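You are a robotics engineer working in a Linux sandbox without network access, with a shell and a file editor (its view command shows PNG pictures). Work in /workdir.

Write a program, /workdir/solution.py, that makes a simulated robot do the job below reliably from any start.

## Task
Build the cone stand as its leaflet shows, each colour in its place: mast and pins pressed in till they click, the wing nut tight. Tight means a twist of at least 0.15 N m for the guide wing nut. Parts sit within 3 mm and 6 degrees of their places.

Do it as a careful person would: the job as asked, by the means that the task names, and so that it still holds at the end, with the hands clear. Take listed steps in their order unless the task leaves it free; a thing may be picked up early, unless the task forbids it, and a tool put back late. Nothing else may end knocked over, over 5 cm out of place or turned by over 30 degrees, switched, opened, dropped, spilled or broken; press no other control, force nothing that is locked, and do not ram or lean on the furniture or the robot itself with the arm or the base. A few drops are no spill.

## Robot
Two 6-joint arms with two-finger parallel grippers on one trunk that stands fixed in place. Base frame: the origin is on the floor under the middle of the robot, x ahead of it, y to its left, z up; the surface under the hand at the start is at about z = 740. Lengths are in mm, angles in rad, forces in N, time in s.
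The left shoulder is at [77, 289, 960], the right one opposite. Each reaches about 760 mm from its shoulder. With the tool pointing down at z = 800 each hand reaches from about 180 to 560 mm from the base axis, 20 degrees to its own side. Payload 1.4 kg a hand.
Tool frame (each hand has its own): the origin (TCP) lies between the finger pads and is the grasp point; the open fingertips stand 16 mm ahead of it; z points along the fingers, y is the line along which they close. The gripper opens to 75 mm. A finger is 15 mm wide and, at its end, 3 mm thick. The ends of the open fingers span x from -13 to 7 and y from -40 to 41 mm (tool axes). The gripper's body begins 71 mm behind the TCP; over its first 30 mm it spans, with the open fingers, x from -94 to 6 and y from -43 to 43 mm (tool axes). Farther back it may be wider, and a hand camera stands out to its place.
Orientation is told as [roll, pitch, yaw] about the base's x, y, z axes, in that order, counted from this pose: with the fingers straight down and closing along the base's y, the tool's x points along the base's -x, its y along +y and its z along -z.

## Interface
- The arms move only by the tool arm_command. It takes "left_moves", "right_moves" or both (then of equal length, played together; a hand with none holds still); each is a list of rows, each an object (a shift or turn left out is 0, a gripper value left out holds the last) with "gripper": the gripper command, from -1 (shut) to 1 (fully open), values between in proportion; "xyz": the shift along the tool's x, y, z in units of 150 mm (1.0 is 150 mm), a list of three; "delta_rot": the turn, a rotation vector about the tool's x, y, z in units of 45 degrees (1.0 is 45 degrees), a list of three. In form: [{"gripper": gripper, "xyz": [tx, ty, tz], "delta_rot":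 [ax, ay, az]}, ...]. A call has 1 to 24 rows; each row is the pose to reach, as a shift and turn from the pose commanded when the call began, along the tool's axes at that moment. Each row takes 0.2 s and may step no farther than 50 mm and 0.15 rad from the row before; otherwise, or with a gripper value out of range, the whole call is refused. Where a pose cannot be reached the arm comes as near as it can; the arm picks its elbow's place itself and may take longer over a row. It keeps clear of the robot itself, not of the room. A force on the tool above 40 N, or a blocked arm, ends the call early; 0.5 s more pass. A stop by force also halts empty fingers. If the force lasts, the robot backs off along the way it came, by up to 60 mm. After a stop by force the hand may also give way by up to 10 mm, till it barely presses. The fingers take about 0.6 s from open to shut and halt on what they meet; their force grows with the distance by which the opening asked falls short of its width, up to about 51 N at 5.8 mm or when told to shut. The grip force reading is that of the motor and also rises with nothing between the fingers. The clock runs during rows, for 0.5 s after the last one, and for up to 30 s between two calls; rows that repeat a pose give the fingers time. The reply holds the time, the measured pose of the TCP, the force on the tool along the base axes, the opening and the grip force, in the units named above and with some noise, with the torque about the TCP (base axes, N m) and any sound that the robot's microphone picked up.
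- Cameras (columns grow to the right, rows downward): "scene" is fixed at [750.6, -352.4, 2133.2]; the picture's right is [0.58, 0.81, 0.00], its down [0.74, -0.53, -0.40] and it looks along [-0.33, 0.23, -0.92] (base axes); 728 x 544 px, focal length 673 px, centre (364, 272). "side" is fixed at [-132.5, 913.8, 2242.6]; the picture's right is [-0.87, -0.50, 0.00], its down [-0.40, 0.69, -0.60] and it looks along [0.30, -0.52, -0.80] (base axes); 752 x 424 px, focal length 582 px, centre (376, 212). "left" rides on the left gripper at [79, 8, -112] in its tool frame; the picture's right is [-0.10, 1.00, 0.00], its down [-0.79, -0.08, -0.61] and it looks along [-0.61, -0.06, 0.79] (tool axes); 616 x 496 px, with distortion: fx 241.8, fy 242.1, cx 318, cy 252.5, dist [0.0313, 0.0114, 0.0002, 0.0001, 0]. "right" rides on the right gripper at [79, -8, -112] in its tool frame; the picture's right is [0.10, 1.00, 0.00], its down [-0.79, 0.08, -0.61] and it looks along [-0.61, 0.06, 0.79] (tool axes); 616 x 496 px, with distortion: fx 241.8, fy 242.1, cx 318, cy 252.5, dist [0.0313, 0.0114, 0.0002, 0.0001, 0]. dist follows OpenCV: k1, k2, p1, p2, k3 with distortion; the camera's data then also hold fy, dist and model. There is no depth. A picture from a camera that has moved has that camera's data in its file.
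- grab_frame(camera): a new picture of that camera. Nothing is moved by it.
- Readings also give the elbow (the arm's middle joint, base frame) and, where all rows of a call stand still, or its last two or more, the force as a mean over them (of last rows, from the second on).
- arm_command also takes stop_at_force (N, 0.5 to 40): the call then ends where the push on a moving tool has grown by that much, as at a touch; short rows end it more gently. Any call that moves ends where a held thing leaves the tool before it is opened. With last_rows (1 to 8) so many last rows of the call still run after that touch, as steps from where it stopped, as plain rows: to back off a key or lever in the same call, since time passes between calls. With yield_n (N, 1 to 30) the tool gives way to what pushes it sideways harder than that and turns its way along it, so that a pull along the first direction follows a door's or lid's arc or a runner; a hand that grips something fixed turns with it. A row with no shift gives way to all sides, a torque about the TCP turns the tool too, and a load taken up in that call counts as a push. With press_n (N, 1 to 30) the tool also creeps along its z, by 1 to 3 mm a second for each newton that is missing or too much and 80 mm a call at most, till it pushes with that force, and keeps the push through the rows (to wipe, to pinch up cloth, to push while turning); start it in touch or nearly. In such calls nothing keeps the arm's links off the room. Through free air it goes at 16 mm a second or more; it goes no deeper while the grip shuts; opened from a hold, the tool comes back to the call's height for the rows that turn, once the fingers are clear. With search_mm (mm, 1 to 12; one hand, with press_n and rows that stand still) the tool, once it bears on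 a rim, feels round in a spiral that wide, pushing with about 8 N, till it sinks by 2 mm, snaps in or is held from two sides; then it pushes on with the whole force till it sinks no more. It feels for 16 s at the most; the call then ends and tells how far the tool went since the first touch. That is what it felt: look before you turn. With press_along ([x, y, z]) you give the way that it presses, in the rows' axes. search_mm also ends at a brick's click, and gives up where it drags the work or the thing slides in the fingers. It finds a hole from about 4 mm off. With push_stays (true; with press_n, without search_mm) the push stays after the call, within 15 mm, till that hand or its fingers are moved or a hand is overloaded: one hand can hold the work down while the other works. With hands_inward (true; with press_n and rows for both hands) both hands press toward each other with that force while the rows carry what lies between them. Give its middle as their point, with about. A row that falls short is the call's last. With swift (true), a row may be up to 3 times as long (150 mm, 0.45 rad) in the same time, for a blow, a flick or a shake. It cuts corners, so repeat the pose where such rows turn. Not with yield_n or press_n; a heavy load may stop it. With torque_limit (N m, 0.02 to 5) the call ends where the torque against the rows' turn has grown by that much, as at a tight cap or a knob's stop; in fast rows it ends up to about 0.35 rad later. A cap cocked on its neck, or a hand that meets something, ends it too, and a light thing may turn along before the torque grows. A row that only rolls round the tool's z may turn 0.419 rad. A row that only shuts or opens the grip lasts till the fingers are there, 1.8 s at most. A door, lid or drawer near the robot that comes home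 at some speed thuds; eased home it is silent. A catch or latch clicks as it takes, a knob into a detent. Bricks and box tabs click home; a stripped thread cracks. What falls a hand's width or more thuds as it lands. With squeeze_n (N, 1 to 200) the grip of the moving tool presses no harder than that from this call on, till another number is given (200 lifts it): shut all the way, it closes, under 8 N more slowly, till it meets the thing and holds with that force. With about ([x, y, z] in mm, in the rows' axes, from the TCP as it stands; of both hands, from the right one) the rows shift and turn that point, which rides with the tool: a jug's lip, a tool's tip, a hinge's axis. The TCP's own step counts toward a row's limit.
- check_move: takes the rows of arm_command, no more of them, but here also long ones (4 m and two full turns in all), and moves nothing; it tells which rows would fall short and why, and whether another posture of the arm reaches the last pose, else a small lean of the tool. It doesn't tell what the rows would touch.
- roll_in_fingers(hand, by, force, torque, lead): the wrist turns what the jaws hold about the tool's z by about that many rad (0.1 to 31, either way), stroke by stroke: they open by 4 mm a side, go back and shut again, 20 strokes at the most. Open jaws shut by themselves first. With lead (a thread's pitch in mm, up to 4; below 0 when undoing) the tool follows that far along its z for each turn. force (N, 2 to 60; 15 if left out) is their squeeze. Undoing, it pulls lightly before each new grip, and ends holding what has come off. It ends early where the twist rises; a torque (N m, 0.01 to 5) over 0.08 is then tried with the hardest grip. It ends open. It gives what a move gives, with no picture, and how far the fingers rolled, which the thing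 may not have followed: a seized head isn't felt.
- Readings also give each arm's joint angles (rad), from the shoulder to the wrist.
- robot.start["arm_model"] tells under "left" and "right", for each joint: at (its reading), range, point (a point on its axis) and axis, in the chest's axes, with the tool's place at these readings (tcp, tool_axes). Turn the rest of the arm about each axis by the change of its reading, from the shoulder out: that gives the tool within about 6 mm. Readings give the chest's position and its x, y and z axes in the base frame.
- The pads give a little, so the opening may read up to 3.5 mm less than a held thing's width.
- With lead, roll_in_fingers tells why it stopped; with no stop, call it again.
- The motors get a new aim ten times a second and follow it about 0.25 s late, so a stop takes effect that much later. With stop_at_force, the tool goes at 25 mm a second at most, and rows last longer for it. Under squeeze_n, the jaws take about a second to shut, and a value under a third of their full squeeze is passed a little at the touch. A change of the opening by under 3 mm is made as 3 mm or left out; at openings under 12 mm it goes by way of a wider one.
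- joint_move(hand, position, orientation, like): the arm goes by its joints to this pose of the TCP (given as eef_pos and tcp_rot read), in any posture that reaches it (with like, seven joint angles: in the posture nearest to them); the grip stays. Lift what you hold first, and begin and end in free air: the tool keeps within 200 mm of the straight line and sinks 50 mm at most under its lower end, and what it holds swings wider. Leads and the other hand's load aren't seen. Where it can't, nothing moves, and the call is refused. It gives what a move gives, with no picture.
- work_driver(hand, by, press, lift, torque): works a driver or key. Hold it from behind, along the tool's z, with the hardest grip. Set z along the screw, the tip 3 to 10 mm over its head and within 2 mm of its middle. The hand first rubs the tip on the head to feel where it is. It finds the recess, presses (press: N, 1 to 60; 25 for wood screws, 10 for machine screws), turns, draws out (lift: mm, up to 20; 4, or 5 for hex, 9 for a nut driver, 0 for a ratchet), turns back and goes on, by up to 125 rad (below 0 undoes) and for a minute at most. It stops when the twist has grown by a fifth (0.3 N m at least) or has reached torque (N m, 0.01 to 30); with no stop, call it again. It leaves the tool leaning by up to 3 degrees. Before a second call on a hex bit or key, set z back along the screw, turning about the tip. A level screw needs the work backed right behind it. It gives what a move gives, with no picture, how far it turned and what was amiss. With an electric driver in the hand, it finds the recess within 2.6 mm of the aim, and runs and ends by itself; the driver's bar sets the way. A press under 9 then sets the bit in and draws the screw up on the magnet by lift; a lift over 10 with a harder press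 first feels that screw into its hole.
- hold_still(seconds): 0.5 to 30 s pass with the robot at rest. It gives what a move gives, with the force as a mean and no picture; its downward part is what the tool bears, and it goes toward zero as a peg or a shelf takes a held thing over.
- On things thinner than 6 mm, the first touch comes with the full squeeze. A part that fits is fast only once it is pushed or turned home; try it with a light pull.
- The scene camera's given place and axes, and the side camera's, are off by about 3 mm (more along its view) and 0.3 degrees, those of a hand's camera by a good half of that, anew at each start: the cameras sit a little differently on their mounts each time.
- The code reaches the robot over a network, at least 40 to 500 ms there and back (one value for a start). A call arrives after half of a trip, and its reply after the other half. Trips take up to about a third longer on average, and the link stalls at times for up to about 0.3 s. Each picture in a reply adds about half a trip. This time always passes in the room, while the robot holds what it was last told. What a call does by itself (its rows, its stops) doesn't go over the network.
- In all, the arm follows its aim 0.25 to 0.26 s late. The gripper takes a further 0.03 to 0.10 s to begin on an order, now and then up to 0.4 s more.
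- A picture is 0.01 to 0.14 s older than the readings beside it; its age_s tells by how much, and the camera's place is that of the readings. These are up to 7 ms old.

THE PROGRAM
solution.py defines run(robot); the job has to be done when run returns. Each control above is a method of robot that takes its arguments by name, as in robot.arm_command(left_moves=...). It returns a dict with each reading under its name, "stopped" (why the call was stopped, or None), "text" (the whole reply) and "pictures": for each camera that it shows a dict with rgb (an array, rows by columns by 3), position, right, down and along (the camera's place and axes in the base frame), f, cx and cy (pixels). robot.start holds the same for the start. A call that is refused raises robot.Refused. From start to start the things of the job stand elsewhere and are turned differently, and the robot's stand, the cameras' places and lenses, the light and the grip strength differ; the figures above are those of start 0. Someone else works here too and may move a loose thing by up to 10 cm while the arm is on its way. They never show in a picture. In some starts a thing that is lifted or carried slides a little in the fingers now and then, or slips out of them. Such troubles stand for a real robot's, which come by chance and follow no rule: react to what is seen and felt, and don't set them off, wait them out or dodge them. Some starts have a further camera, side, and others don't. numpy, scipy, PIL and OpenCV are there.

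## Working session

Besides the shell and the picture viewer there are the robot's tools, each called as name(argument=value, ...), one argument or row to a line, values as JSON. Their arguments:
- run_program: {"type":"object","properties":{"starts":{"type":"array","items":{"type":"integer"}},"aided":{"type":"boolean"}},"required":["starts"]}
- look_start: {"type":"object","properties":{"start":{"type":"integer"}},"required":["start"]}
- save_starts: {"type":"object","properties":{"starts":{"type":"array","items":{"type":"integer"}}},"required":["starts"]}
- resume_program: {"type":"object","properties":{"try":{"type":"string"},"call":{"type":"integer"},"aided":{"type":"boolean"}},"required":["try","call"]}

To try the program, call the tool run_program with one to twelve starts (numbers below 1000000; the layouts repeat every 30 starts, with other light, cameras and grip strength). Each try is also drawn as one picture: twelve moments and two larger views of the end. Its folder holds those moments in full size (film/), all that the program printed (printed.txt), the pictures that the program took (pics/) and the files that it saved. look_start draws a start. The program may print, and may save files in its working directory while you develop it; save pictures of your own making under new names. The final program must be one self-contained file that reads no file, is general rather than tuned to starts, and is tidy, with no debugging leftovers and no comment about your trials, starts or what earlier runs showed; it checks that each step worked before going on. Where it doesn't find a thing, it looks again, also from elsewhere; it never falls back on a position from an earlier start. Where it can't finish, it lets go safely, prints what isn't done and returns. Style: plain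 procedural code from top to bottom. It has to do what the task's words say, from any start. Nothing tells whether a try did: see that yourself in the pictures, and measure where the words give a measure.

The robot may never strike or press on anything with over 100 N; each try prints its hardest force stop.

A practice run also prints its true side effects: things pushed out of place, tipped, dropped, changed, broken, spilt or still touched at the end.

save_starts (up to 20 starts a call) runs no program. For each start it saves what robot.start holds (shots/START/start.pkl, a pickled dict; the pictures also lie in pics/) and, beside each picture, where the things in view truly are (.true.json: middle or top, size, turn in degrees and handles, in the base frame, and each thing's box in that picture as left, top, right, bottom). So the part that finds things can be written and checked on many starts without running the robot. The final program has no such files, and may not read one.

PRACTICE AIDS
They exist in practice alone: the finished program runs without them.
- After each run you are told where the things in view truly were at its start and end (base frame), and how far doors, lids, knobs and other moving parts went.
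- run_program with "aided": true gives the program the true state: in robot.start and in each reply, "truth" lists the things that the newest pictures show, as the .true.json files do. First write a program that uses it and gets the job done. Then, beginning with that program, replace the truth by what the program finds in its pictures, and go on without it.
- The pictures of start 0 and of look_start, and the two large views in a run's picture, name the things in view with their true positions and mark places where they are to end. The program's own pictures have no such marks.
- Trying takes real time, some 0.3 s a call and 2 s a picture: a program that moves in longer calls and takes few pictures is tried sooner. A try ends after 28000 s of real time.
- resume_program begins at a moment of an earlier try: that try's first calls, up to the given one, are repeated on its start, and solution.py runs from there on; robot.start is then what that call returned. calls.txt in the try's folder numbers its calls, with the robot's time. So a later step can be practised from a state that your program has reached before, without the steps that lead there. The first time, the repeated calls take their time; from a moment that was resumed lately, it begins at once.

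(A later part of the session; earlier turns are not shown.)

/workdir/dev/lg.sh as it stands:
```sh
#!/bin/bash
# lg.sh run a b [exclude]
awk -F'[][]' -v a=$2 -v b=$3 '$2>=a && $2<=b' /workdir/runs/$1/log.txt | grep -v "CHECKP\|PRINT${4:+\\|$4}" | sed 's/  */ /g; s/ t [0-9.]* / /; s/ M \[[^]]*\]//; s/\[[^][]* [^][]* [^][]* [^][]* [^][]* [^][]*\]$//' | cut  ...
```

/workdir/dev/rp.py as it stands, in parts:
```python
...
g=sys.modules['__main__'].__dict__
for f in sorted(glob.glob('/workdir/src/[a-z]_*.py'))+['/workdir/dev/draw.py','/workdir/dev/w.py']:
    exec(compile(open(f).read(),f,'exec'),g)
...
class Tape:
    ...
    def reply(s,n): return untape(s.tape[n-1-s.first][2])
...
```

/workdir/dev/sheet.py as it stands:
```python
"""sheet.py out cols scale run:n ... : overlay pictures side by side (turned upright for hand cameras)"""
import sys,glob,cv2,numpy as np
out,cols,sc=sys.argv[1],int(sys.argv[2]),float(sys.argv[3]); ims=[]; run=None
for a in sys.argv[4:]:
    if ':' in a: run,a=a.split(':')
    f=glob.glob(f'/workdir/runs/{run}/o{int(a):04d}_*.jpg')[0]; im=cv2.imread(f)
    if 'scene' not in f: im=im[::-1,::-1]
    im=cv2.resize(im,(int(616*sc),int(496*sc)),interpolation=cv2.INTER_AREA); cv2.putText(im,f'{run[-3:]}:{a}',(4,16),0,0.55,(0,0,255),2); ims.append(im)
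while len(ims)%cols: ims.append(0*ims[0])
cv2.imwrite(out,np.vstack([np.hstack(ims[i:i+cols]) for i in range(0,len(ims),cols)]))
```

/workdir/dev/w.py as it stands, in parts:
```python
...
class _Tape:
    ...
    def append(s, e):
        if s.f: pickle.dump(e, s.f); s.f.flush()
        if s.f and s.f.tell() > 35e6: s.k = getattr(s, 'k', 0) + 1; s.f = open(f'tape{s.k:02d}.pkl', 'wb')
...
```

```bash
cd /workdir; cat src/e_survey.py src/d_motion.py
```

```text
# ---------------------------------------------------------------- finding everything

FAN = np.arange(-12, 13, 3) * DEG
ENOUGH = {'table': -1, 'leaflet': -1, 'rack': 0.25, 'nut': 0.35, 'dish': 0.6, 'white': 0.55, 'base': 0.65}
LOOSE = ('guide', 'mast') + ('holder',) * 3 + ('dish',) * 3 + CONE_COLOURS + ('collar',)


def middle_of(thing):
    return apply(pose(thing), thing.model.middle[None])[0]


def level_axes(thing):
    """The base's axes at the thing's middle, counted in the thing's frame."""
    return inverse(pose(thing)) @ shift(*middle_of(thing))


def find(thing, pictures, centre, radius, well=0.4, **options):
    """Searches for the thing and, if it is seen well enough, takes its pose into the filter."""
    thing.local = None
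    guesses = search(thing, pictures, np.array(centre, float), radius, **options)
    guesses = [guess for guess in guesses if guess[0] > max(ENOUGH.get(thing.kind, 0.5), guesses[0][0] - 0.1)]

    def quality(guess):
        put_seen(thing, *guess[1:], pictures[-1].camera)
        return fit(pictures[-1:], [thing], trial=True).get(thing, (0.5, 0))[0]

    rated = [(guess, quality(guess)) for guess in guesses]
    rated = [(guess[0] + 0.5 * fits, guess) for guess, fits in rated if fits > well or thing.model.deck]
    thing.local, thing.misses = None, 0
    if rated:
        put_seen(thing, *max(rated, key=lambda entry: entry[0])[1][1:], pictures[-1].camera)
        fit(pictures[-1:], [thing])
    return bool(rated)


def rack_place():
    """The rack, on which the mast and the guide are laid out, stands between the base and the robot."""
    return middle_of(*known('rack')) if known('rack') else pose(world.base)[:3, 3] - (160, 0, 0)


def find_missing(pictures):
    """Searches the pictures for everything whose place is not known."""
    middle = pose(world.base)[:3, 3]
    for thing in world.things:
        if thing.local is None and thing.kind in ('board', 'rack'):
            find(thing, pictures, middle + (-60, -290, 0) if thing.kind == 'board' else rack_place(), 100, yaws=FAN)
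            if thing.local is not None and thing.kind == 'board':
                stock_board(thing)
        elif thing.local is None and thing.kind == 'mast':
            thing.last_seen = rack_place()
            find(thing, pictures, thing.last_seen, 110)
        elif thing.local is None and thing.kind in LOOSE:
            find(thing, pictures, middle + (60, -20, 0), (330, 480), rests=thing.model.rests[:1])


def put_on_perch(thing):
    """Takes the thing to be on the peg, or in the seat, where it was left."""
    put(thing, thing.perch.local, doubt((1.2, 1.2, 0.5), 0.7), thing.perch.parent)
    attach(thing, None)


def stock_board(board):
    """Pins, pads and washer have their places on the board."""
    for kind, x, spread, z in (('pin', 135, 68, 22), ('pad', -30, 72, 17), ('washer', -110, 0, 17)):
        for y in {-spread, 0, spread}:
            thing = add_thing(kind)
            thing.perch = Record(parent=board, local=shift(x, y, z))
            put_on_perch(thing)


def first_look():
    """Finds what a picture from above shows."""
    world.base = add_thing('base')
    for _ in range(4):
        pictures = photograph('scene')
        if find(world.base, pictures, (500, 0), (170, 230), yaws=FAN):
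            break
    else:
        raise Trouble('the base is not to be seen')
    middle = pose(world.base)[:3, 3]
    table = add_thing('table')
    find(table, pictures, middle + (165, -215, 0), 48, yaws=[0.0])
    add_thing('neighbours', np.eye(4), parent=table)
    find(add_thing('leaflet'), pictures, middle + (250, 0, 0), (70, 90), yaws=FAN)
    for kind in ('board', 'rack', 'nut') + LOOSE:
        add_thing(kind)
    find_missing(pictures)


def relocate(thing):
    """Moves a large thing, with what stands on it, to where a picture from above shows it clearly better."""
    scene, now = photograph('scene'), pose(thing)
    yaws = np.arctan2(now[Y, X], now[X, X]) + 2 * FAN if thing.model.deck else None
    guesses = search(thing, scene, middle_of(thing), 110, thing.model.rests[:1], yaws)
    thing.misses *= not thing.model.deck
    log('RELOCATE', thing.kind, guesses and guesses[0][0], match(scene, thing.model, now[None]))
    if guesses and guesses[0][0] > max(match(scene, thing.model, now[None])[0] + 0.1, 0 if thing.model.deck else 0.55):
        put_seen(thing, *guesses[0][1:], scene[0].camera)
        fit(scene, [thing])
        for other in known():
            if other.perch and other.perch.parent is thing:
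                put_on_perch(other)


def review(pictures):
    """Fits the pictures, and counts how often in a row a thing has not shown where it should. Returns what was seen."""
    verdicts = fit(pictures)
    for thing, (quality, amount) in verdicts.items():
        if amount < 15 or thing.kind == 'finger' or thing.parent is not None:
            continue
        thing.misses = (thing.misses + (quality < 0.4)) * (quality < 0.55)
        if quality < 0.55:
            loosen(thing, doubt((1, 1, 0), (0, 0, 50 / thing.model.radius)), level_axes(thing))
        if thing.misses > 1 if thing.model.deck else thing.kind in CONE_COLOURS and not thing.built and quality < 0.3:
            relocate(thing)
    return {thing for thing, (quality, amount) in verdicts.items() if quality > 0.45 and amount > 8}


def look_from_near(point, distance, unlike=(), steep=1.0):
    """Like look_at, with the nearer hand or else with the other one."""
    for hand in sorted(SIDE, key=lambda hand: -SIDE[hand] * point[Y]):
        make_way(world.arms[hand])
        picture = look_at(world.arms[hand], point, distance, unlike, steep)
        if picture:
            return picture
    return None


def good_distance(thing):
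    return np.clip(95 + 2 * thing.model.radius, 135, 270)


def look_closely(thing, unlike=()):
    """Fits the thing's pose to a close picture from aslant. Returns that picture, and whether the thing shows well in it."""
    picture = look_from_near(middle_of(thing), good_distance(thing), unlike, steep=0.8)
    if not picture:
        return None, False
    fit([picture], [other for other in known() if other is not thing])
    home_in(thing, [picture], doubt(1.2, min(8, 200 / thing.model.radius)), shift(*thing.model.middle))
    quality, amount = fit([picture], [thing]).get(thing, (0, 0))
    return picture, quality > 0.6 and amount > 50 if thing.kind == 'nut' else quality > 0.5 and amount > 35


def examine(thing, point, radius):
    """Searches for a small thing from close above. A second picture, from the side, confirms it and tells how it leans."""
    thing.local = None
    picture = look_from_near(point, max(good_distance(thing) + 15, 2.2 * radius), steep=0.85 if thing.model.middle[Z] > 20 else 1)
    if picture:
        review([picture])
    for well in (0.4, 0.62):
        if not (picture and find(thing, [picture], point, radius, well, seeds=10)):
            break
        loosen(thing, doubt(0.5, min(5, 120 / thing.model.radius)), shift(*thing.model.middle))
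        point, radius = middle_of(thing), 30
        picture, there = look_closely(thing, [picture.direction])
        if there:
            return True
    thing.local = None
    return False


def hunt(thing, everywhere):
    """Finds a lost thing: on its perch, at the likeliest spots in a picture from above, or else by going over the table."""
    log('HUNT', thing.kind)
    if thing.local is not None:
        thing.last_seen = middle_of(thing)
    thing.misses = 0
    if thing.perch:
        put_on_perch(thing)
        picture, there = look_closely(thing)
        if there and look_closely(thing, [picture.direction])[1]:
            return True
    thing.local = None
    for arm in world.arms.values():
        fold(arm, PARKED[0])
    scene = photograph('scene')
    review(scene)
    middle = pose(world.base)[:3, 3]
    centre, radius = (middle + (0, -260, 0), (330, 260)) if thing.last_seen is None else (thing.last_seen, 160)
    area = (middle + (60, -20, 0), (330, 480)) if everywhere and thing.kind != 'nut' else (centre, radius)
    if thing.kind in LOOSE and find(thing, scene, *area, seeds=12) and look_closely(thing)[1]:
        return True
    thing.local, spots = None, []
    for _, T, _ in search(thing, scene, *area, rests=thing.model.rests[:2], seeds=25):
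        spot = apply(T, thing.model.middle[None])[0]
        if len(spots) < 3 and all(np.linalg.norm(spot - other) > 60 for other in spots):
            spots.append(spot)
    sweep = apply(pose(*known('table')), np.array([(x, -y, 0) for x in range(70, 521, 150) for y in range(62, 813, 150)]))
    sweep = np.vstack([(*centre[:2], TABLE), sweep[np.argsort(np.linalg.norm(sweep - centre, axis=1))]])
    sweep = sweep[on_table(sweep)][:None if everywhere else 1]
    found = any(examine(thing, *where) for where in [(spot, 35) for spot in spots] + [(spot, 90) for spot in sweep])
    thing.perch = None if found else thing.perch
    return found


def match_ends(mast, pictures):
    """The mast's sides tell neither where it ends nor which way it points, so its ends are matched.
    Returns whether they show clearly where they were thought to be."""
    changes = np.vstack([way @ shift(z=np.arange(-160, 161)) for way in (UPRIGHT, shift(z=MAST_LENGTH) @ UPSIDE_DOWN)])
    for picture in pictures:
        mark_taken(picture, ())
    ends = np.max([colour_match(picture, MODELS['wood end'], pose(mast) @ changes) for picture in pictures], 0)
    tips = np.max([edge_match(picture, MODELS['mast tip'], pose(mast) @ changes) for picture in pictures], 0)
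    ends = ends + ends[::-1]
    best = np.argmax(ends + tips)
    reverse = len(changes) - 1 - best
    log('ENDS', best % 321 - 160, best // 321, ends[best], tips[best], tips[::-1][best])
    if ends[best] < 1.2:
        return False
    way_is_clear = tips[best] > tips[reverse] + 0.1
    attach(mast, None, changes[best if way_is_clear else min(best, reverse)])
    loosen(mast, doubt((0, 0, 1), 0))
    return way_is_clear and abs(changes[best, Z, 3]) < 5


def check_mast(mast):
    """Looks at both ends of the mast from close by, if need be from several sides.
    If they never show, the guide's bar may have been taken for the mast, so both are looked for anew."""
    directions = []
    for count in range(4):
        pictures = []
        for end in apply(pose(mast), np.outer((-8, MAST_LENGTH + 8), (0, 0, 1))):
            picture = look_from_near(end, 160, directions[-4:] if count > 1 else ())
            if picture:
                review([picture])
                pictures.append(picture)
        if pictures and match_ends(mast, pictures):
            return
        directions += [picture.direction for picture in pictures]
    if world.variety < 1:
        for thing in known('guide', 'mast'):
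            thing.last_seen, thing.local, thing.misses = rack_place(), None, 2
        raise Trouble('the mast does not show its ends')


def take_stock(kind):
    """Finds again whatever is no longer where it was. Returns the parts of this kind that are at hand."""
    review(photograph('scene'))
    for thing in world.things:
        if thing.misses > 1 and not thing.built and not thing.caught:
            hunt(thing, everywhere=False)
    parts = [thing for thing in world.things if thing.kind == kind and not thing.built]
    if all(part.local is None for part in parts) and not any(hunt(part, everywhere=True) for part in parts[:1]):
        raise Trouble(f'no {kind} is to be seen')
    if kind == 'mast' and not parts[0].perch:
        check_mast(parts[0])
    return [part for part in parts if part.caught] or [part for part in parts if part.local is not None]


def survey():
    """Folds the arms away, finds the things from above and lets each hand's camera learn its arm's errors."""
    for arm in world.arms.values():
        start = true_joints(arm, arm.q)
        folded = np.r_[start[0], PARKED[1:]]
        play(arm, np.vstack([between(arm, start, folded, 36, 0.11), between(arm, folded, PARKED, 36, 0.11)]))
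    first_look()
    middle = pose(world.base)[:3, 3]
    for hand, arm in world.arms.items():
        make_way(arm)
        directions = []
        for offset, distance in (((-20, 130, 0), 360), ((60, 240, 0), 280), ((-120, 100, 0), 260)):
            picture = look_at(arm, middle + np.array(offset) * (1, SIDE[hand], 1), distance, directions)
            if picture:
                directions.append(picture.direction)
                review([picture])
                find_missing([picture])
    for thing in world.things:
        if thing.local is None and thing.kind in LOOSE:
            thing.misses = 2


# ---------------------------------------------------------------- room to move

def gaps_to(thing, centres, radii):
    """The gap between a thing and each ball."""
    shape = thing.model
    local = apply(inverse(pose(thing)), centres)
    gaps = np.linalg.norm(local - shape.middle, axis=-1) - shape.radius
    near = gaps - radii < 40
    gaps[near] = np.maximum.reduceat(local[near] @ shape.planes[:, :3].T - shape.planes[:, 3], shape.firsts, 1).min(1)
    return gaps - radii


def own_gaps(arm, joints, opening):
    """The room that is left before the robot, going by its readings, keeps the hand off its trunk or upper arm."""
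    frames, balls = links(arm.hand, readings_for(arm, joints), shift(*SHOULDER[arm.hand])), hand_balls(arm.hand, opening)
    hand = apply(frames[6], balls[:, :3])
    own = np.concatenate([apply(frames[0], COLUMN), apply(frames[1], LINK_BALLS[1][:, :3])], 1)
    to_trunk = gaps_to(*known('trunk'), hand, balls[:, 3] + np.where(balls[:, X] > 20, 1, 12)).min(1)
    to_arm = (np.linalg.norm(hand[:, ::-2, None] - own[:, None], axis=3).min(2) - balls[::-2, 3]).min(1) - 52
    return np.minimum(to_trunk, to_arm) - world.shyness


def hand_gaps(arm, tools, opening, skip=(), other=True, berth=5.0):
    """The room round the hand and arm at each of these reachable tool poses. All but the fingers get a berth."""
    balls, joints = hand_balls(arm.hand, opening), joints_at(arm, tools)
    balls[2 * len(FINGER_BALLS):, 3] += berth
    centres, radii = arm_balls(true_links(arm, joints))
    centres, radii = np.concatenate([apply(tools, balls[:, :3]), centres], 1), np.r_[balls[:, 3], radii + berth]
    return np.minimum(own_gaps(arm, joints, opening) + 8 - 2 * berth, ball_gaps(arm, centres, radii, skip, other))


def ball_gaps(arm, centres, radii, skip=(), other=True):
    gaps = np.full(len(centres), 40.0)
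    low, high = centres.min((0, 1)) - 100, centres.max((0, 1)) + 100
    for thing in known():
        middle = apply(pose(thing), thing.model.middle[None])[0]
        if thing not in skip and np.linalg.norm(np.clip(middle, low, high) - middle) < thing.model.radius:
            gaps = np.minimum(gaps, gaps_to(thing, centres, radii).min(1))
    if other:
        others, sizes = robot_balls(world.arms[OTHER[arm.hand]])
        for centre, size in zip(others, sizes):
            if (centre > low).all() and (centre < high).all():
                gaps = np.minimum(gaps, (np.linalg.norm(centres - centre, axis=2) - radii).min(1) - size - 8)
    return gaps


def path_gaps(arm, joints):
    """The room round the arm and what it holds at each of these true joint angles."""
    tools = true_links(arm, joints)[6] @ arm.tool.local
    load = arm.load
    gaps = hand_gaps(arm, tools, arm.opening, (load,))
    if load:
        gaps = np.minimum(gaps, ball_gaps(arm, apply(tools @ load.local, load.model.skin), 0.0, (load,)))
    return gaps


def reach_room(arm, tools):
    """The joints need room both as they read and as they stand. Where a stretched elbow makes the two differ much,
    the arm's errors no longer follow their model."""
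    read = readings_for(arm, joints_at(arm, tools))
    real = solve_joints(arm.hand, inverse(shift(*SHOULDER[arm.hand])) @ tools @ inverse(arm.tool.local))
    return np.fmin(np.minimum(joint_room(read), joint_room(real) + 0.025), 0.3 - (read - real)[..., 2])


def between(arm, a, b, step, turn_step):
    """Joint angles from a to b, so many that the tool and wrist step no farther than given."""
    tools = links(arm.hand, np.linspace(a, b, 13))[6]
    steps = pose_step(inverse(tools[:-1]) @ tools[1:])
    count = 12 * max(np.linalg.norm(steps[:, :3], axis=1).max() / step, np.linalg.norm(steps[:, 3:], axis=1).max() / turn_step)
    return np.linspace(a, b, int(max(count, abs(b - a).max() / turn_step)) + 2)[1:]


def route(arm, goal, margin=18.0):
    """Corners, as true joint angles, of a free way to the goal. Close to its ends less room will do."""
    start = true_joints(arm, arm.q)
    ends = np.array([start, goal])
    end_tools, end_gaps = links(arm.hand, ends)[6], path_gaps(arm, ends)

    def free(a, b):
        joints = between(arm, a, b, 14, 0.07)
        apart = inverse(end_tools)[:, None] @ links(arm.hand, joints)[6]
        distances = np.linalg.norm(apart[..., :3, 3], axis=-1) + 40 * np.linalg.norm(apart[..., :3, :3] - np.eye(3), axis=(2, 3))
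        return (path_gaps(arm, joints) > np.minimum(margin, (end_gaps[:, None] - 2 + 0.15 * distances).min(0))).all()

    def exits(end, tool):
        count = 50
        rises = world.random.uniform((-150, -60, 0), (40, 60, 220), (count, 3)) * np.linspace(0.25, 1.2, count)[:, None]
        rises[:4] = (0, 0, 40), (0, 0, 90), (-30, 0, 150), -80 * tool[:3, Z]
        pitches = world.random.uniform(0, 0.6, count) * (np.arange(count) >= 4)
        joints = np.vstack([np.r_[end[0], PARKED[1:]], solve_joints(arm.hand, shift(*rises.T) @ tool @ turn(Y, -pitches))])
        joints = joints[joint_room(joints) > 0.03]
        return joints[path_gaps(arm, joints) > margin / 2][:20]

    if free(start, goal):
        return [goal]
    nodes = np.vstack([ends, exits(start, end_tools[0]), exits(goal, end_tools[1])])
    lengths = np.linalg.norm(nodes[:, None] - nodes, axis=2) + 0.3
    lengths[0, 1] = lengths[1, 0] = np.inf
    cleared, failures = np.zeros(lengths.shape, bool), np.zeros(len(nodes))
    for _ in range(120):
        distances, previous = dijkstra(lengths + ~cleared * (failures[:, None] + failures), indices=1, return_predecessors=True)
        if np.isinf(distances[0]):
            break
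        way = [0]
        while way[-1] != 1:
            way.append(previous[way[-1]])
        for i, j in zip(way, way[1:]):
            if not (cleared[i, j] or free(nodes[i], nodes[j])):
                lengths[i, j] = lengths[j, i] = np.inf
                failures[[i, j]] += 0.3
                break
            cleared[i, j] = cleared[j, i] = True
        else:
            return list(nodes[way[1:]])
    return None


# ---------------------------------------------------------------- moving

FRICTION = np.array([[0.26, 0.1, 0.1, 0.3, 0.36, 0.28], [0, 0.065, 0.045, 0.15, 0, 0]]) * DEG  # idle, and per N m of load
STIFFNESS = np.array([80.0, 80, 80, 10, 10, 10])  # N m per rad
PARKED = np.array([-1.4, -0.5, 1.75, 1.0, np.pi / 2, 0.0])


def in_short_steps(arm, commands):
    """Steps that are too long for one row are halved."""
    chain = np.vstack([arm.q + arm.lead, commands])
    tools = links(arm.hand, chain)[6]
    steps = pose_step(inverse(tools[:-1]) @ tools[1:])
    long = (np.linalg.norm(steps[:, :3], axis=1) > 48) | (np.linalg.norm(steps[:, 3:], axis=1) > 0.145)
    if not long.any():
        return commands
    return in_short_steps(arm, np.insert(commands, np.flatnonzero(long), (chain[:-1] + chain[1:])[long] / 2, 0))


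def rows_for(arm, commands, opening=None):
    """The rows of a call for these joint angles."""
    steps = pose_step(inverse(links(arm.hand, arm.q + arm.lead)[6]) @ links(arm.hand, commands)[6])
    rows = [{'xyz': (step[:3] / 150).tolist(), 'delta_rot': (step[3:] / (np.pi / 4)).tolist()} for step in steps]
    if opening is not None:
        rows[0]['gripper'] = float(np.clip(opening / 37.5 - 1, -1, 1))
    return rows


def lose(thing, why):
    thing.last_seen, thing.misses = pose(thing)[:3, 3], 2
    thing.local, thing.parent, thing.model, thing.caught = None, None, MODELS[thing.kind], False
    for arm in world.arms.values():
        arm.load = None if arm.load is thing else arm.load
    raise Trouble(f'the {thing.kind} {why}')


def slipped(arm):
    world.slip = arm, arm.load
    lose(arm.load, 'has left the fingers')


def command(arm, commands, opening=None, **options):
    """One call. The lead is how far the command lies beyond the readings."""
    commands = in_short_steps(arm, commands)[:24]
    try:
        reply = note(world.robot.arm_command(**{arm.hand + '_moves': rows_for(arm, commands, opening)}, **options))
    except world.robot.Refused as refusal:
        raise Trouble(f'a move of the {arm.hand} arm was refused ({refusal})')
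    world.clicks += 'snap' in reply['text'] or 'click' in reply['text']
    world.shyness = 4.0 if "robot's body" in reply['text'] else world.shyness
    short = re.search(r'out of reach.*?row (\d+)', reply['text'])
    last = min(int(short.group(1)), len(commands)) - 1 if short else -1
    arm.lead = np.zeros(6) if reply['stopped'] else np.clip(commands[last], JOINT_LOW, JOINT_HIGH) - arm.q
    reply['stopped'] = reply['stopped'] or bool(short)
    arm.droop = arm.droop * (not reply['stopped'])
    if arm.load and arm.opening < 0.4 * arm.width:
        slipped(arm)
    return reply


def bearing(arm, q, force):
    """How far each soft joint must be commanded ahead for the gripped point to push straight down with that force."""
    lever = links(arm.hand, q)[6][:3, :3] @ arm.grip_point
    return jacobian(arm.hand, q).T @ np.r_[0, 0, -force, np.cross(lever, (0, 0, -force))] / 1000 / STIFFNESS


def set_droop(arm, droop):
    """Counts so much of the way from the readings to the command as droop, and the rest as lead."""
    arm.lead, arm.droop = arm.lead + arm.droop - droop, droop


def play(arm, joints, opening=None, touching=False, force=0.0, far=False, **options):
    """Leads the arm through true joint angles, a row each, making up for friction and play. Ends at a stop.
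    In free air, most of what the arm then falls short by is put down to its droop, but only a little of it close to the work."""
    for part in np.array_split(joints, 1 + (len(joints) - 1) // 20):
        before, slack, commands = true_joints(arm, arm.q), arm.slack, []
        frictions = FRICTION[0] + FRICTION[1] * abs(weight_torques(arm.hand, part))
        lead = arm.lead
        for wanted, reading, friction in zip(part, readings_for(arm, part), frictions):
            lead = np.clip(lead + 3 * (wanted - before), -friction, friction)
            slack = np.clip(slack + (wanted - before) / (0.1 * DEG), -1, 1)
            commands.append(reading + lead + arm.errors[2] * (slack - arm.slack) + bearing(arm, reading, force))
            before = wanted
        reply = command(arm, np.array(commands), opening, **options)
        if reply['stopped']:
            arm.lead *= touching
            break
        if far:
            arm.lead, arm.droop = 0.7 * lead + 0.3 * arm.lead, np.zeros(6)
        elif not touching:
            set_droop(arm, np.clip(arm.droop + 0.7 * (arm.lead - lead), -2 * friction, 2 * friction))
    return reply


def push(arm, force, drop=0.0):
    """Pushes straight down from where the tool is, or from so much lower."""
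    goal = arm.q + np.linalg.solve(jacobian(arm.hand, arm.q), (0, 0, -drop, 0, 0, 0)) + bearing(arm, arm.q, force)
    count = min(len(between(arm, arm.q + arm.lead, goal, 12, 0.05)), 20)
    return command(arm, np.vstack([np.linspace(arm.q + arm.lead, goal, count + 1)[1:], goal, goal]))


def travel(arm, goal, opening=None):
    """Goes through free air to true joint angles."""
    for _ in range(3):
        routes = (route(arm, goal, margin) for margin in (18, 12, 7, 7, 3, 3, 1) if np.isfinite(goal).all())
        corners = next(filter(None, routes), None)
        if corners is None:
            raise Trouble(f'no free way for the {arm.hand} arm')
        legs = [between(arm, a, b, 36, 0.11) for a, b in zip([true_joints(arm, arm.q)] + corners, corners)]
        if not play(arm, np.vstack([np.vstack([leg, leg[-1]]) for leg in legs]), opening, far=True)['stopped']:
            return
    raise Trouble(f'the {arm.hand} arm is held up')


def glide(arm, T, step=10.0, **options):
    """Moves the tool straight to T, or as far that way as the arm reaches."""
    here = pose(arm.tool)
    way = pose_step(inverse(here) @ T)
    count = int(max(np.linalg.norm(way[:3]) / step, np.linalg.norm(way[3:]) / (0.006 * step))) + 1
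    joints = joints_at(arm, blend(here, T, np.arange(1, count + 1) / count))
    joints = joints[np.cumprod(joint_room(readings_for(arm, joints)) > -0.04) > 0]
    if not len(joints):
        raise Trouble(f'the {arm.hand} arm cannot reach')
    return play(arm, np.vstack([joints, joints[-1]]), **options)


def settle(arm, T, point, slack, tries=4):
    """Glides to T again and again till a point of the tool is within the slack, given along the base's axes."""
    for count in range(tries):
        off = apply(pose(arm.tool), point[None])[0] - apply(T, point[None])[0]
        log('      off', off)
        if np.linalg.norm(off / slack) < 1 + 0.1 * count:
            return True
        if glide(arm, T, 5)['stopped']:
            break
    return False


def fold(arm, swing=-0.35):
    """Folds the arm up, swung outward at least so far."""
    if arm.q[0] > swing + 0.1 or abs(arm.q - PARKED)[1:].max() > 0.2:
        travel(arm, np.r_[swing, PARKED[1:]])


def make_way(arm):
    fold(world.arms[OTHER[arm.hand]])


# ---------------------------------------------------------------- looking

def sight_lines_free(eyes, points, arm):
    """For each eye, the share of the points that neither a thing nor this arm hides."""
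    starts, ends = np.repeat(eyes, len(points), 0), np.tile(points, (len(eyes), 1))
    hidden = np.any([hidden_by(thing, starts, ends, 0.5) for thing in known()], 0)
    rays = ends - starts
    for centre, radius in zip(*robot_balls(arm)):
        nearest = np.clip(np.sum(rays * (centre - starts), 1) / np.sum(rays * rays, 1), 0, 1)
        hidden |= np.linalg.norm(starts + nearest[:, None] * rays - centre, axis=1) < radius
    return 1 - hidden.reshape(len(eyes), -1).mean(1)


def view_poses(arm, point, distances, pitches):
    """Tool poses from which the hand's camera has the point in the clear part of its picture."""
    yaws, pitches, distances, rises = (a.ravel() for a in np.meshgrid(np.arange(0, 360, 15) * DEG, np.array(pitches) * DEG,
                                                                    distances, (0.25, 0.6)))
    seen = apply(world.cameras[arm.hand].local, unit(np.c_[0 * rises, -rises, 1 + 0 * rises]) * distances[:, None])
    tools = tool_pose(point, yaws, pitches) @ shift(*-seen.T)
    return tools[reach_room(arm, tools) > 0.08]


def look_at(arm, point, distance=200.0, unlike=(), steep=1.0):
    """Takes a picture of the place from a free spot, if it can from another direction than the given ones."""
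    tools = view_poses(arm, point, distance * np.array([1, 1.25, 1.6]), (-15, 0, 15, 30, 45, 60))
    if not len(tools):
        return None
    eyes = (tools @ world.cameras[arm.hand].local)[:, :3, 3]
    sights = unit(eyes - point)
    joints = joints_at(arm, tools)
    costs = (np.linalg.norm(eyes - point, axis=1) / distance + 1.5 * abs(steep - sights[:, Z]) + 0.15 * abs(joints - arm.q).max(1)
             - 2 * sight_lines_free(eyes, point + 12 * round_about(4) + (0, 0, 25 * (steep == 1)), world.arms[OTHER[arm.hand]]))
    for direction in unlike:
        costs += 3 * np.maximum(abs(sights @ direction) - 0.5, 0) ** 2 + 6 * np.maximum(sights @ direction - 0.85, 0)
    order = np.argsort(costs)[:200]
    for i in order[path_gaps(arm, joints[order]) > 25][:4]:
        if route(arm, joints[i]):
            travel(arm, joints[i])
            picture, = photograph(arm.hand)
            aim_roughly(picture)
            picture.direction = sights[i]
            return picture
    return None
```

```bash
cd /workdir; W=150 dev/lg.sh 051_start171 802 905
```

```text
[802] fit left whit:0.75/248
[802] CENTRED [-0.43 -0.19 0.09]
[802] STEP guide
[803] fit scene 
[803] PLAN guide ('left', 15, '1.1', '[417.6 76.5 767.1] [-179.9 45. 173.4]')
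[804] l 18 [385.6, 78.3, 799.8] F [-0.5, -0.3, 2.3] w 36.2 0.0
[805] fit left rack:0.35/371 guid:0.82/342
[805] moved [-0. -0. 0.] [-0. -0. 0.] 
[806] l 4 [397.9, 77.9, 776.5] F [-2.8, 1.4, 1.3] w 36.2 0.1
[807] fit left rack:0.35/348 guid:0.81/290 blue:0.42/26 pin:0.02/5
[808] RELOCATE rack 0.3416127372063119 [0.17]
[808] fit scene rack:0.83/103
[808] moved [-0. -0. 0.] [-0. -0. 0.] 
[809] l 3 [408.1, 76.7, 769.1] F [-1.7, -0.3, 2.4] w 36.2 0.1
[809] off [-1.89 0.98 0.48]
[810] l 2 [410.0, 75.8, 768.7] F [-1.9, 2.1, 2.0] w 36.2 0.0
[810] off [-0.01 0.07 0.04]
[810] off [-0. 0.1 -0. ] [ 0.1 -0. 0. ]
[811] l 1 {'squeeze_n': 200} [410.7, 75.3, 769.3] F [-1.9, 2.5, 1.1] w 18.7 52.9
[812] l 6 [409.2, 77.4, 791.6] F [0.0, 0.7, -2.8] w 18.7 53.0
[813] fit left guid:0.78/227 pin:0.35/10 pin:0.45/8
[813] in hand [ 0.9 0.1 -0. ] [0. 0.2 0.2] 
[814] l 11 [408.6, 77.0, 832.7] F [0.8, -0.3, -1.9] w 0.0 40.1 stopped in row 3 (left hand): the held thing left the tool; the commanded pose is now t
[814] TROUBLE the guide has left the fingers 
[815] fit scene 
[815] HUNT guide
[816] l 16 [421.4, 395.4, 1025.6] F [-1.8, -0.2, -3.2] w 0.0 39.9
[817] l 15 [107.5, 564.5, 1143.7] F [0.8, -0.3, -1.9] w 0.0 39.7
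[818] r 11 [111.0, -568.1, 1142.9] F [1.1, -0.1, -1.8] w 44.6 0.1
[819] fit scene 
[819] fit scene guid:0.88/253
[820] l 17 [364.8, 445.0, 1042.0] F [-3.6, -1.8, -2.2] w 0.0 39.4
[821] l 17 [399.2, 115.3, 920.7] F [-7.0, 0.9, -1.0] w 0.0 40.1
[822] fit left base:0.70/19 boar:0.86/146 rack:0.76/374 dish:0.87/23 dish:0.81/11 blue:0.70/154 whit:0.77/238 pad:0.85/16 wash:0.85/14
[822] home guide 0.89 gain 0.36 
[822] fit left guid:0.83/358
[822] PLAN guide ('left', 16, '1.3', '[422. 79.1 767.7] [179.4 49.4 172.1]')
[823] l 14 [408.5, 95.4, 846.5] F [5.3, -2.5, -0.8] w 36.0 0.0
[824] l 14 [384.4, 81.5, 795.8] F [-0.2, -0.5, 1.6] w 36.0 0.2
[825] fit left guid:0.81/328 pin:0.50/7
[825] moved [ 0.4 -0.3 -0. ] [ 0.1 -0.4 -0.6] 
[826] l 4 [401.1, 81.7, 776.3] F [-2.5, 0.1, 2.1] w 36.0 0.0
[827] fit left rack:0.34/321 guid:0.78/272 pad:0.37/18
[827] moved [ 0.9 -0.3 0.2] [ 0.1 -0.3 -0.5] 
[828] l 3 [412.0, 79.8, 769.2] F [-1.9, 1.0, 1.1] w 36.0 0.0
[828] off [-1.83 1.83 1.01]
[829] l 2 [414.0, 78.1, 767.7] F [-2.8, 0.2, 1.9] w 36.0 0.2
[829] off [ 0.16 0.14 -0.53]
[829] off [0.3 0.2 0.4] [-0.2 0.1 -0.1]
[830] l 1 {'squeeze_n': 200} [415.0, 76.9, 767.8] F [-2.0, 0.8, 2.5] w 19.1 53.2
[831] l 6 [414.9, 77.9, 789.7] F [-0.8, 0.3, -3.3] w 19.1 52.5
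[832] fit left guid:0.84/185 pin:0.52/13
[832] in hand [ 0.4 0.2 -1. ] [ 0.1 -0.1 0.5] 
[833] l 17 [574.5, 126.0, 1021.1] F [-6.4, 1.6, -3.7] w 18.7 53.3
[834] fit left guid:0.82/191
[834] in hand [ 0.8 0.2 -0.7] [ 0.2 -1.1 0.3] 
[834] rel [-3.37 0.43 37.07] 
[834] off [-2.74 0.46 7.07]
[835] l 3 [578.0, 125.1, 1013.7] F [-1.3, -0.3, -0.7] w 18.7 53.0
[835] off [ 0.6 -0.34 -0.44]
[836] fit left guid:0.81/211
[836] in hand [ 0.8 0.2 -0.6] [ 0.2 -1.2 0.2] 
[836] rel [-0.05 -0.61 29.39] 
[836] off [ 0.56 -0.62 3.39]
[837] l 2 [578.6, 124.3, 1012.6] F [5.0, -1.5, 2.4] w 18.7 53.1
[837] off [ 1.6 -0.69 1.8 ]
[838] l 2 [576.9, 125.0, 1009.4] F [5.4, -2.3, 0.7] w 18.7 53.2
[838] off [-0.09 0.4 -1.39]
[839] l 3 [577.0, 124.6, 1005.6] F [4.9, -2.9, 1.7] w 18.7 52.6
[839] sink [-0.38 0.4 20.87]
[840] l 3 [576.7, 124.1, 1001.0] F [7.2, -3.0, 1.6] w 18.7 52.5
[840] sink [-0.54 0.39 16.48]
[841] l 4 [576.6, 124.3, 994.0] F [3.4, -2.5, 1.4] w 18.7 53.4
[841] sink [-0.65 0.42 9.3 ]
[842] l 4 [575.9, 123.5, 985.5] F [3.4, -1.3, 1.4] w 18.7 53.2
[842] sink [-1.03 0.15 0.84]
[843] l 3 [576.2, 123.4, 983.2] F [-0.2, 0.5, 2.7] w 18.7 53.9
[844] l 4 [575.8, 123.4, 982.8] F [3.3, -2.2, 5.0] w 18.7 53.3
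[844] sink [-1.02 0.02 -1.19]
[845] l 5 [576.2, 123.5, 983.7] F [0.1, 1.0, 0.4] w 18.7 52.7
[846] l 1 [576.1, 123.4, 983.7] F [0.4, 0.7, -0.5] w 27.7 0.0
[847] l 7 [547.2, 122.3, 1013.2] F [3.4, -1.8, 1.2] w 27.7 0.1
[848] home guide 0.71 gain 0.44 
[848] fit left guid:0.79/336
[848] CONFIRM guide 0.79/336 0.19 [-0.4 -0.1 -0.1] [-1. -4.7 0.4] 
[848] STEP washer
[849] fit scene guid:0.81/145
[849] PLAN washer ('left', 14, '1.1', '[ 331. -172.8 768.5] [-178.6 40.3 120.8]')
[850] l 12 [399.0, -85.1, 994.6] F [-2.4, 2.3, -0.5] w 31.9 0.1
[851] l 11 [313.2, -151.8, 806.9] F [1.3, -2.9, 1.5] w 31.9 0.1
[852] fit left wash:0.88/36
[852] moved [-0. -0. -0.] [ 0. -0. -0.] 
[853] l 4 [320.2, -163.4, 784.1] F [-1.6, 5.0, 1.4] w 31.9 0.1
[854] fit left wash:0.86/34
[854] moved [-0. -0. -0.] [-0. 0. 0.] 
[855] l 3 [323.1, -173.1, 775.6] F [-4.4, 5.9, 1.4] w 31.9 0.1
[855] off [-1.87 1.68 -0.34]
[856] l 2 [325.7, -173.6, 774.6] F [-2.7, 3.1, 0.3] w 31.9 0.0
[856] off [-0.64 0.3 -1.31]
[857] l 2 [327.7, -174.9, 776.4] F [0.7, -0.2, -0.1] w 31.9 0.2
[857] off [ 0.81 -1.08 0.13]
[857] off [-1.1 0.2 0.8] [ 0. -0.1 -0.1]
[858] l 1 {'squeeze_n': 7} [328.0, -174.8, 776.4] F [-0.2, -0.5, -0.8] w 16.4 6.3
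[859] l 4 [328.7, -173.6, 791.0] F [0.0, 0.1, -2.3] w 16.4 6.4
[860] fit left wash:0.89/35
[860] in hand [ 1.4 -0. -0.7] [-0. 0.2 0. ] 
[861] l 12 [452.6, -62.3, 1019.1] F [-1.7, 2.7, -2.4] w 16.4 5.1
[862] l 11 [576.6, 124.8, 1021.7] F [-0.8, 0.2, 1.9] w 16.4 5.7
[863] load 0.26 [0. 0. 6.] [0. 0. 0.]
[863] home washer 0.52 gain 0.52 
[863] fit left wash:0.76/32
[863] in hand [-0.4 -0.4 8. ] [-0.3 -0.2 -0.7] 
[863] rel [ 5.37 -1.51 23.91] 
[863] off [ 5.97 -1.58 6.89]
[864] l 3 [571.7, 126.0, 1012.3] F [6.3, -2.7, 2.8] w 16.4 5.9
[864] off [ 0.87 0.43 -3.44]
[865] l 2 [570.1, 124.8, 1018.0] F [2.7, -0.5, 1.7] w 16.4 6.1
[865] off [-0.37 -0.26 2.27]
[866] fit left wash:0.90/30
[866] in hand [-0.8 -0.4 7.2] [-0.3 0.7 -0.8] 
[866] rel [-1.28 0.03 19.9 ] 
[866] off [-0.66 0.05 6.9 ]
[867] l 3 [571.3, 123.0, 1010.8] F [7.3, -1.9, 2.6] w 16.4 6.0
[867] off [ 0.94 -0.93 -0.3 ]
[868] l 2 [571.6, 124.1, 1011.8] F [3.4, -0.5, -0.6] w 16.4 6.0
[868] off [ 1.01 -0.75 0.73]
[869] l 2 [572.2, 125.7, 1012.5] F [4.7, -1.8, 2.1] w 16.4 6.1
[869] off [ 1.27 -0.21 1.42]
[870] l 2 [571.5, 125.2, 1014.4] F [1.1, -0.3, -1.1] w 16.4 5.7
[871] l 4 [572.2, 124.8, 1010.6] F [5.0, -2.3, 1.9] w 16.4 5.8
[872] l 4 [566.8, 126.6, 1003.8] F [-1.1, -0.1, 0.4] w 16.4 6.3
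[872] sink [-4.66 1.88 6.1 ]
[873] l 3 [568.2, 126.6, 1009.2] F [-4.9, 2.8, -3.4] w 16.2 5.7
[874] fit left whit:0.00/15 wash:0.70/29
[874] in hand [-1.7 -0.4 8.6] [-0.3 2.9 -0.8] 
[875] fit left whit:0.02/16 wash:0.71/29
[875] in hand [-2.2 -0.4 9.6] [-0.2 4.2 -0.8] 
[876] r 17 [489.9, -447.2, 1135.7] F [-5.8, 3.6, -5.8] w 44.6 0.0
[877] r 17 [553.6, 34.6, 1033.0] F [0.0, -0.3, 0.4] w 44.6 0.0
[878] fit right wash:0.66/8
[878] in hand [-3. -0.5 11.6] [-0.2 4.1 -0.5] 
[878] rel [0.23 0.71 8.79] 
[878] off [ 0.84 0.7 -0. ]
[879] l 4 [566.0, 123.7, 1010.9] F [5.3, -2.8, 1.3] w 16.2 5.2
[879] off [ 0.59 -1.06 2.6 ]
[880] l 2 [565.9, 124.6, 1010.2] F [1.7, -0.3, -0.4] w 16.2 5.6
[880] off [0.6 0.03 2.35]
[881] l 2 [565.5, 125.8, 1007.4] F [-2.0, -0.4, -1.4] w 16.2 5.2
[881] off [-0.53 -0.49 -0.28]
[882] l 3 [566.6, 127.2, 1004.4] F [2.9, -1.2, 1.4] w 16.2 5.4
[882] sink [-0.12 0.74 4.82]
[883] l 4 [566.3, 124.1, 996.7] F [-1.2, 0.7, -1.4] w 0.0 6.5 stopped in row 4 (left hand): the held thing left the tool; the commanded pose is now th
[883] TROUBLE the washer has left the fingers 
[884] l 1 [566.4, 124.5, 996.7] F [1.4, -0.4, 1.4] w 25.9 0.2
[885] l 7 [539.1, 123.5, 1024.1] F [4.2, -0.9, 1.6] w 25.9 0.1
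[886] home washer -0.09 gain 0.39 
[886] fit left blue:0.11/13
[886] CONFIRM washer 0.00/0 -0.97 [ -0.6 -0.1 -15.8] [-0.1 -0.8 1.9] 
[887] r 19 [308.6, -394.7, 1152.4] F [2.0, 0.5, 2.0] w 44.6 0.0
[888] l 6 [583.0, 122.5, 1060.7] F [-8.2, 2.7, -4.3] w 25.9 0.0
[889] home washer -0.32 gain 0.05 
[889] fit left wash:0.43/46
[889] CONFIRM washer 0.43/46 -0.97 [-0. -0.5 1.9] [ 0.1 -0.4 0. ] 
[890] l 2 [584.3, 120.0, 1060.1] F [-6.9, 2.0, -4.2] w 25.9 0.1
[891] home washer -0.29 gain 0.15 
[891] fit left wash:0.48/47
[891] CONFIRM washer 0.48/47 -0.97 [-0.2 -1. 3. ] [-1.1 0.3 -0.8] 
[891] home washer -0.27 gain 0.08 
[891] fit left wash:0.65/52
[891] CAUGHT? 0.65/52 [-3.6 -5.3 2. ] [ -6.7 -18.9 0.9]
[891] TROUBLE the washer has not come to rest in its place 
[892] fit scene 
[892] HUNT washer
[893] l 15 [395.5, 528.5, 1151.4] F [4.5, 1.5, 3.6] w 25.9 0.1
[894] l 14 [107.4, 565.5, 1144.3] F [1.1, 2.1, 2.5] w 25.9 0.0
[895] r 11 [102.3, -563.8, 1149.7] F [1.5, -0.7, 2.0] w 44.6 0.0
[896] fit scene 
[897] l 14 [439.7, 364.6, 1023.5] F [1.8, 0.5, 2.4] w 25.9 0.0
[898] l 14 [430.2, 85.4, 867.3] F [-3.7, 1.6, 0.0] w 25.9 0.0
[899] fit left mast:0.47/11
[900] l 17 [309.1, 391.8, 1143.7] F [-0.6, -2.1, -4.0] w 25.9 0.0
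[901] r 15 [343.5, -518.7, 1133.0] F [0.6, -1.9, 3.4] w 44.6 0.0
[902] r 14 [501.5, -157.9, 1013.8] F [2.8, 0.8, 2.1] w 44.6 0.0
[903] r 14 [416.8, 130.4, 873.1] F [-3.6, -2.9, 1.7] w 44.6 0.2
[904] fit right rack:0.36/63 pad:0.40/45
[905] r 15 [469.4, -85.6, 1089.0] F [4.5, 3.4, 2.9] w 44.6 0.0
```

```bash
cd /workdir; python3 dev/sheet.py /tmp/s.png 3 0.8 051_start171:860 051_start171:863 051_start171:866 051_start171:874 051_start171:878 051_start171:886
```

```text
(no output)
```

View /tmp/s.png

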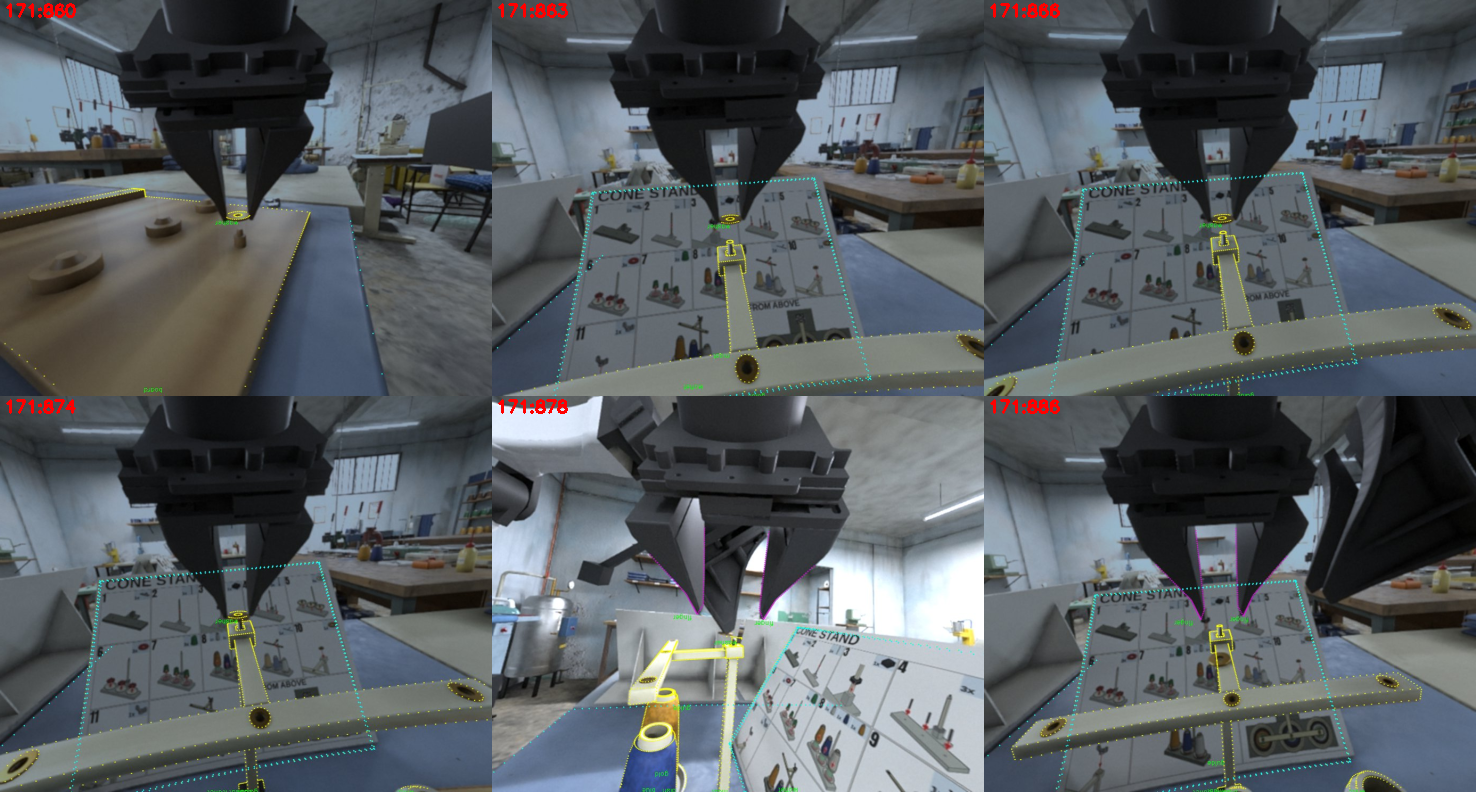

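```bash
cd /workdir; cat dev/z.py; python3 dev/z.py 5 051_start171:860:255,235,345,345 051_start171:863:255,235,345,345 051_start171:866:255,235,345,345
```

```text
import sys,cv2,glob,numpy as np
ims=[]
for a in sys.argv[2:]:
    r,n,box=a.split(':'); x0,y0,x1,y1=map(int,box.split(','))
    f=glob.glob(f'/workdir/runs/{r}/o{int(n):04d}_*.jpg')[0]
    ims.append(cv2.resize(cv2.imread(f)[y0:y1,x0:x1],None,fx=float(sys.argv[1]),fy=float(sys.argv[1]),interpolation=cv2.INTER_CUBIC))
cv2.imwrite('/tmp/s.png',np.hstack(ims))
```

View /tmp/s.png

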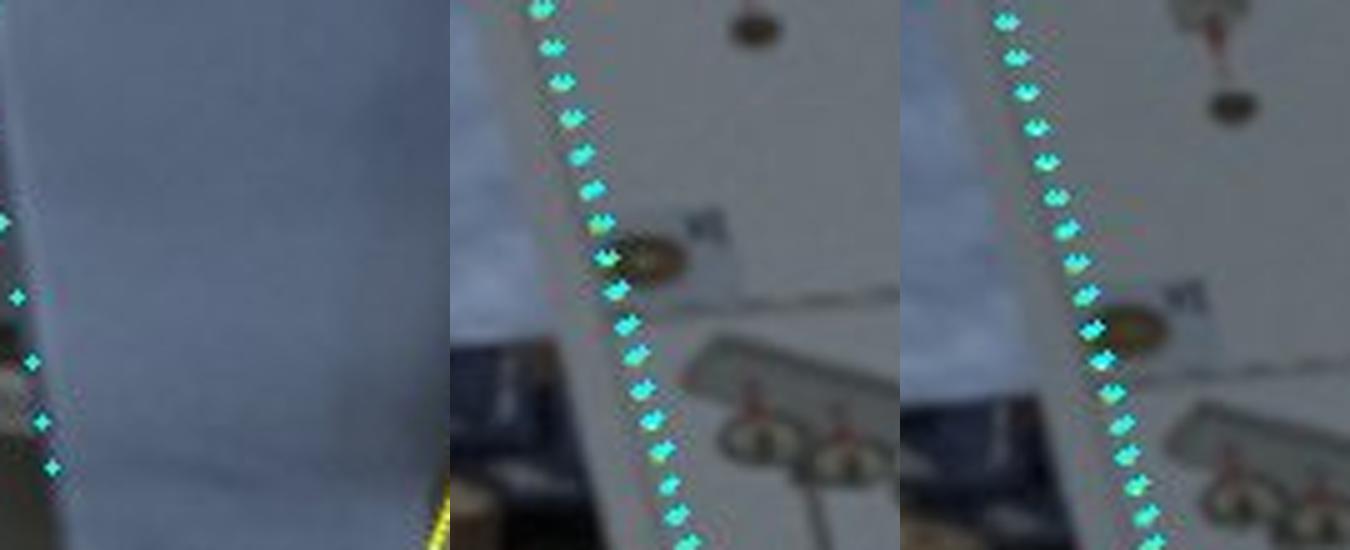

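```bash
cd /workdir; cat dev/rp.py | head -70; cat > dev/zr.py <<'E'
"""zr.py scale run:n:cx,cy,half ... raw crops, turned upright; coordinates as in a sheet of scale 1"""
import sys,cv2,numpy as np
sys.path.insert(0,'/workdir/dev'); import rp
ims=[];tapes={}
for a in sys.argv[2:]:
    r,n,box=a.split(':'); cx,cy,h=map(int,box.split(','))
    t=tapes.setdefault(r,None) or rp.Tape('/workdir/runs/'+r); tapes[r]=t
    p=list(t.reply(int(n))['pictures'].values())[0]['rgb'][::-1,::-1,::-1]
    ims.append(cv2.resize(p[cy-h:cy+h,cx-h:cx+h],None,fx=float(sys.argv[1]),fy=float(sys.argv[1]),interpolation=cv2.INTER_CUBIC))
cv2.imwrite('/tmp/s.png',np.hstack(ims))
E
python3 dev/zr.py 5 051_start171:860:297,280,45 051_start171:863:297,280,45 051_start171:866:297,280,45
```

```text
"""offline: load sources + wrapper; ck(path) restores a checkpoint; Tape replays a run"""
import sys,glob,os,pickle
g=sys.modules['__main__'].__dict__
for f in sorted(glob.glob('/workdir/src/[a-z]_*.py'))+['/workdir/dev/draw.py','/workdir/dev/w.py']:
    exec(compile(open(f).read(),f,'exec'),g)
exec('''
class Refused(Exception): pass
class Done(BaseException): pass
def untape(rep):
    if isinstance(rep,str): raise Refused(rep)
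    return {**rep,'pictures':{c:{**p,'rgb':cv2.imdecode(p['rgb'],1)} for c,p in rep.get('pictures',{}).items()}}
class Tape:
    Refused=Refused
    def __init__(s,run,at=None):
        s.start,s.saved,s.tape=__import__('tape').read_tape(run); s.first=s.saved[0] if s.saved else 0; s.i=0 if at is None else at-s.first
    def reply(s,n): return untape(s.tape[n-1-s.first][2])
    def picture(s,n):
        (name,data),=s.reply(n)['pictures'].items(); return develop(name,data)
    def __getattr__(s,name):
        def call(**k):
            if s.i>=len(s.tape) or s.tape[s.i][0]!=name: print('tape ends/diverges at',s.i+s.first+1,name); raise Done
            s.i+=1; return untape(s.tape[s.i-1][2])
        return call
def ck(path):
    run=os.path.dirname(path); n=int(path[-8:-4]); t=Tape(run,n); DEV.n=n; load_world(open(path,'rb').read(),Spy(t)); os.makedirs('/tmp/rp',exist_ok=True); os.chdir('/tmp/rp'); return t
def out(): print('\\n'.join(l[:230] for l in DEV.lines)); DEV.lines.clear()
''',g)
exec('''
class Still:
    Refused=Refused; start={}
def ck0(path): DEV.n=int(path[-8:-4]); DEV.shots=False; load_world(open(path,'rb').read(),Still())
''',g)Traceback (most recent call last):
  File "/workdir/dev/zr.py", line 7, in <module>
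    t=tapes.setdefault(r,None) or rp.Tape('/workdir/runs/'+r); tapes[r]=t
                                  ^^^^^^^
AttributeError: module 'rp' has no attribute 'Tape'
```

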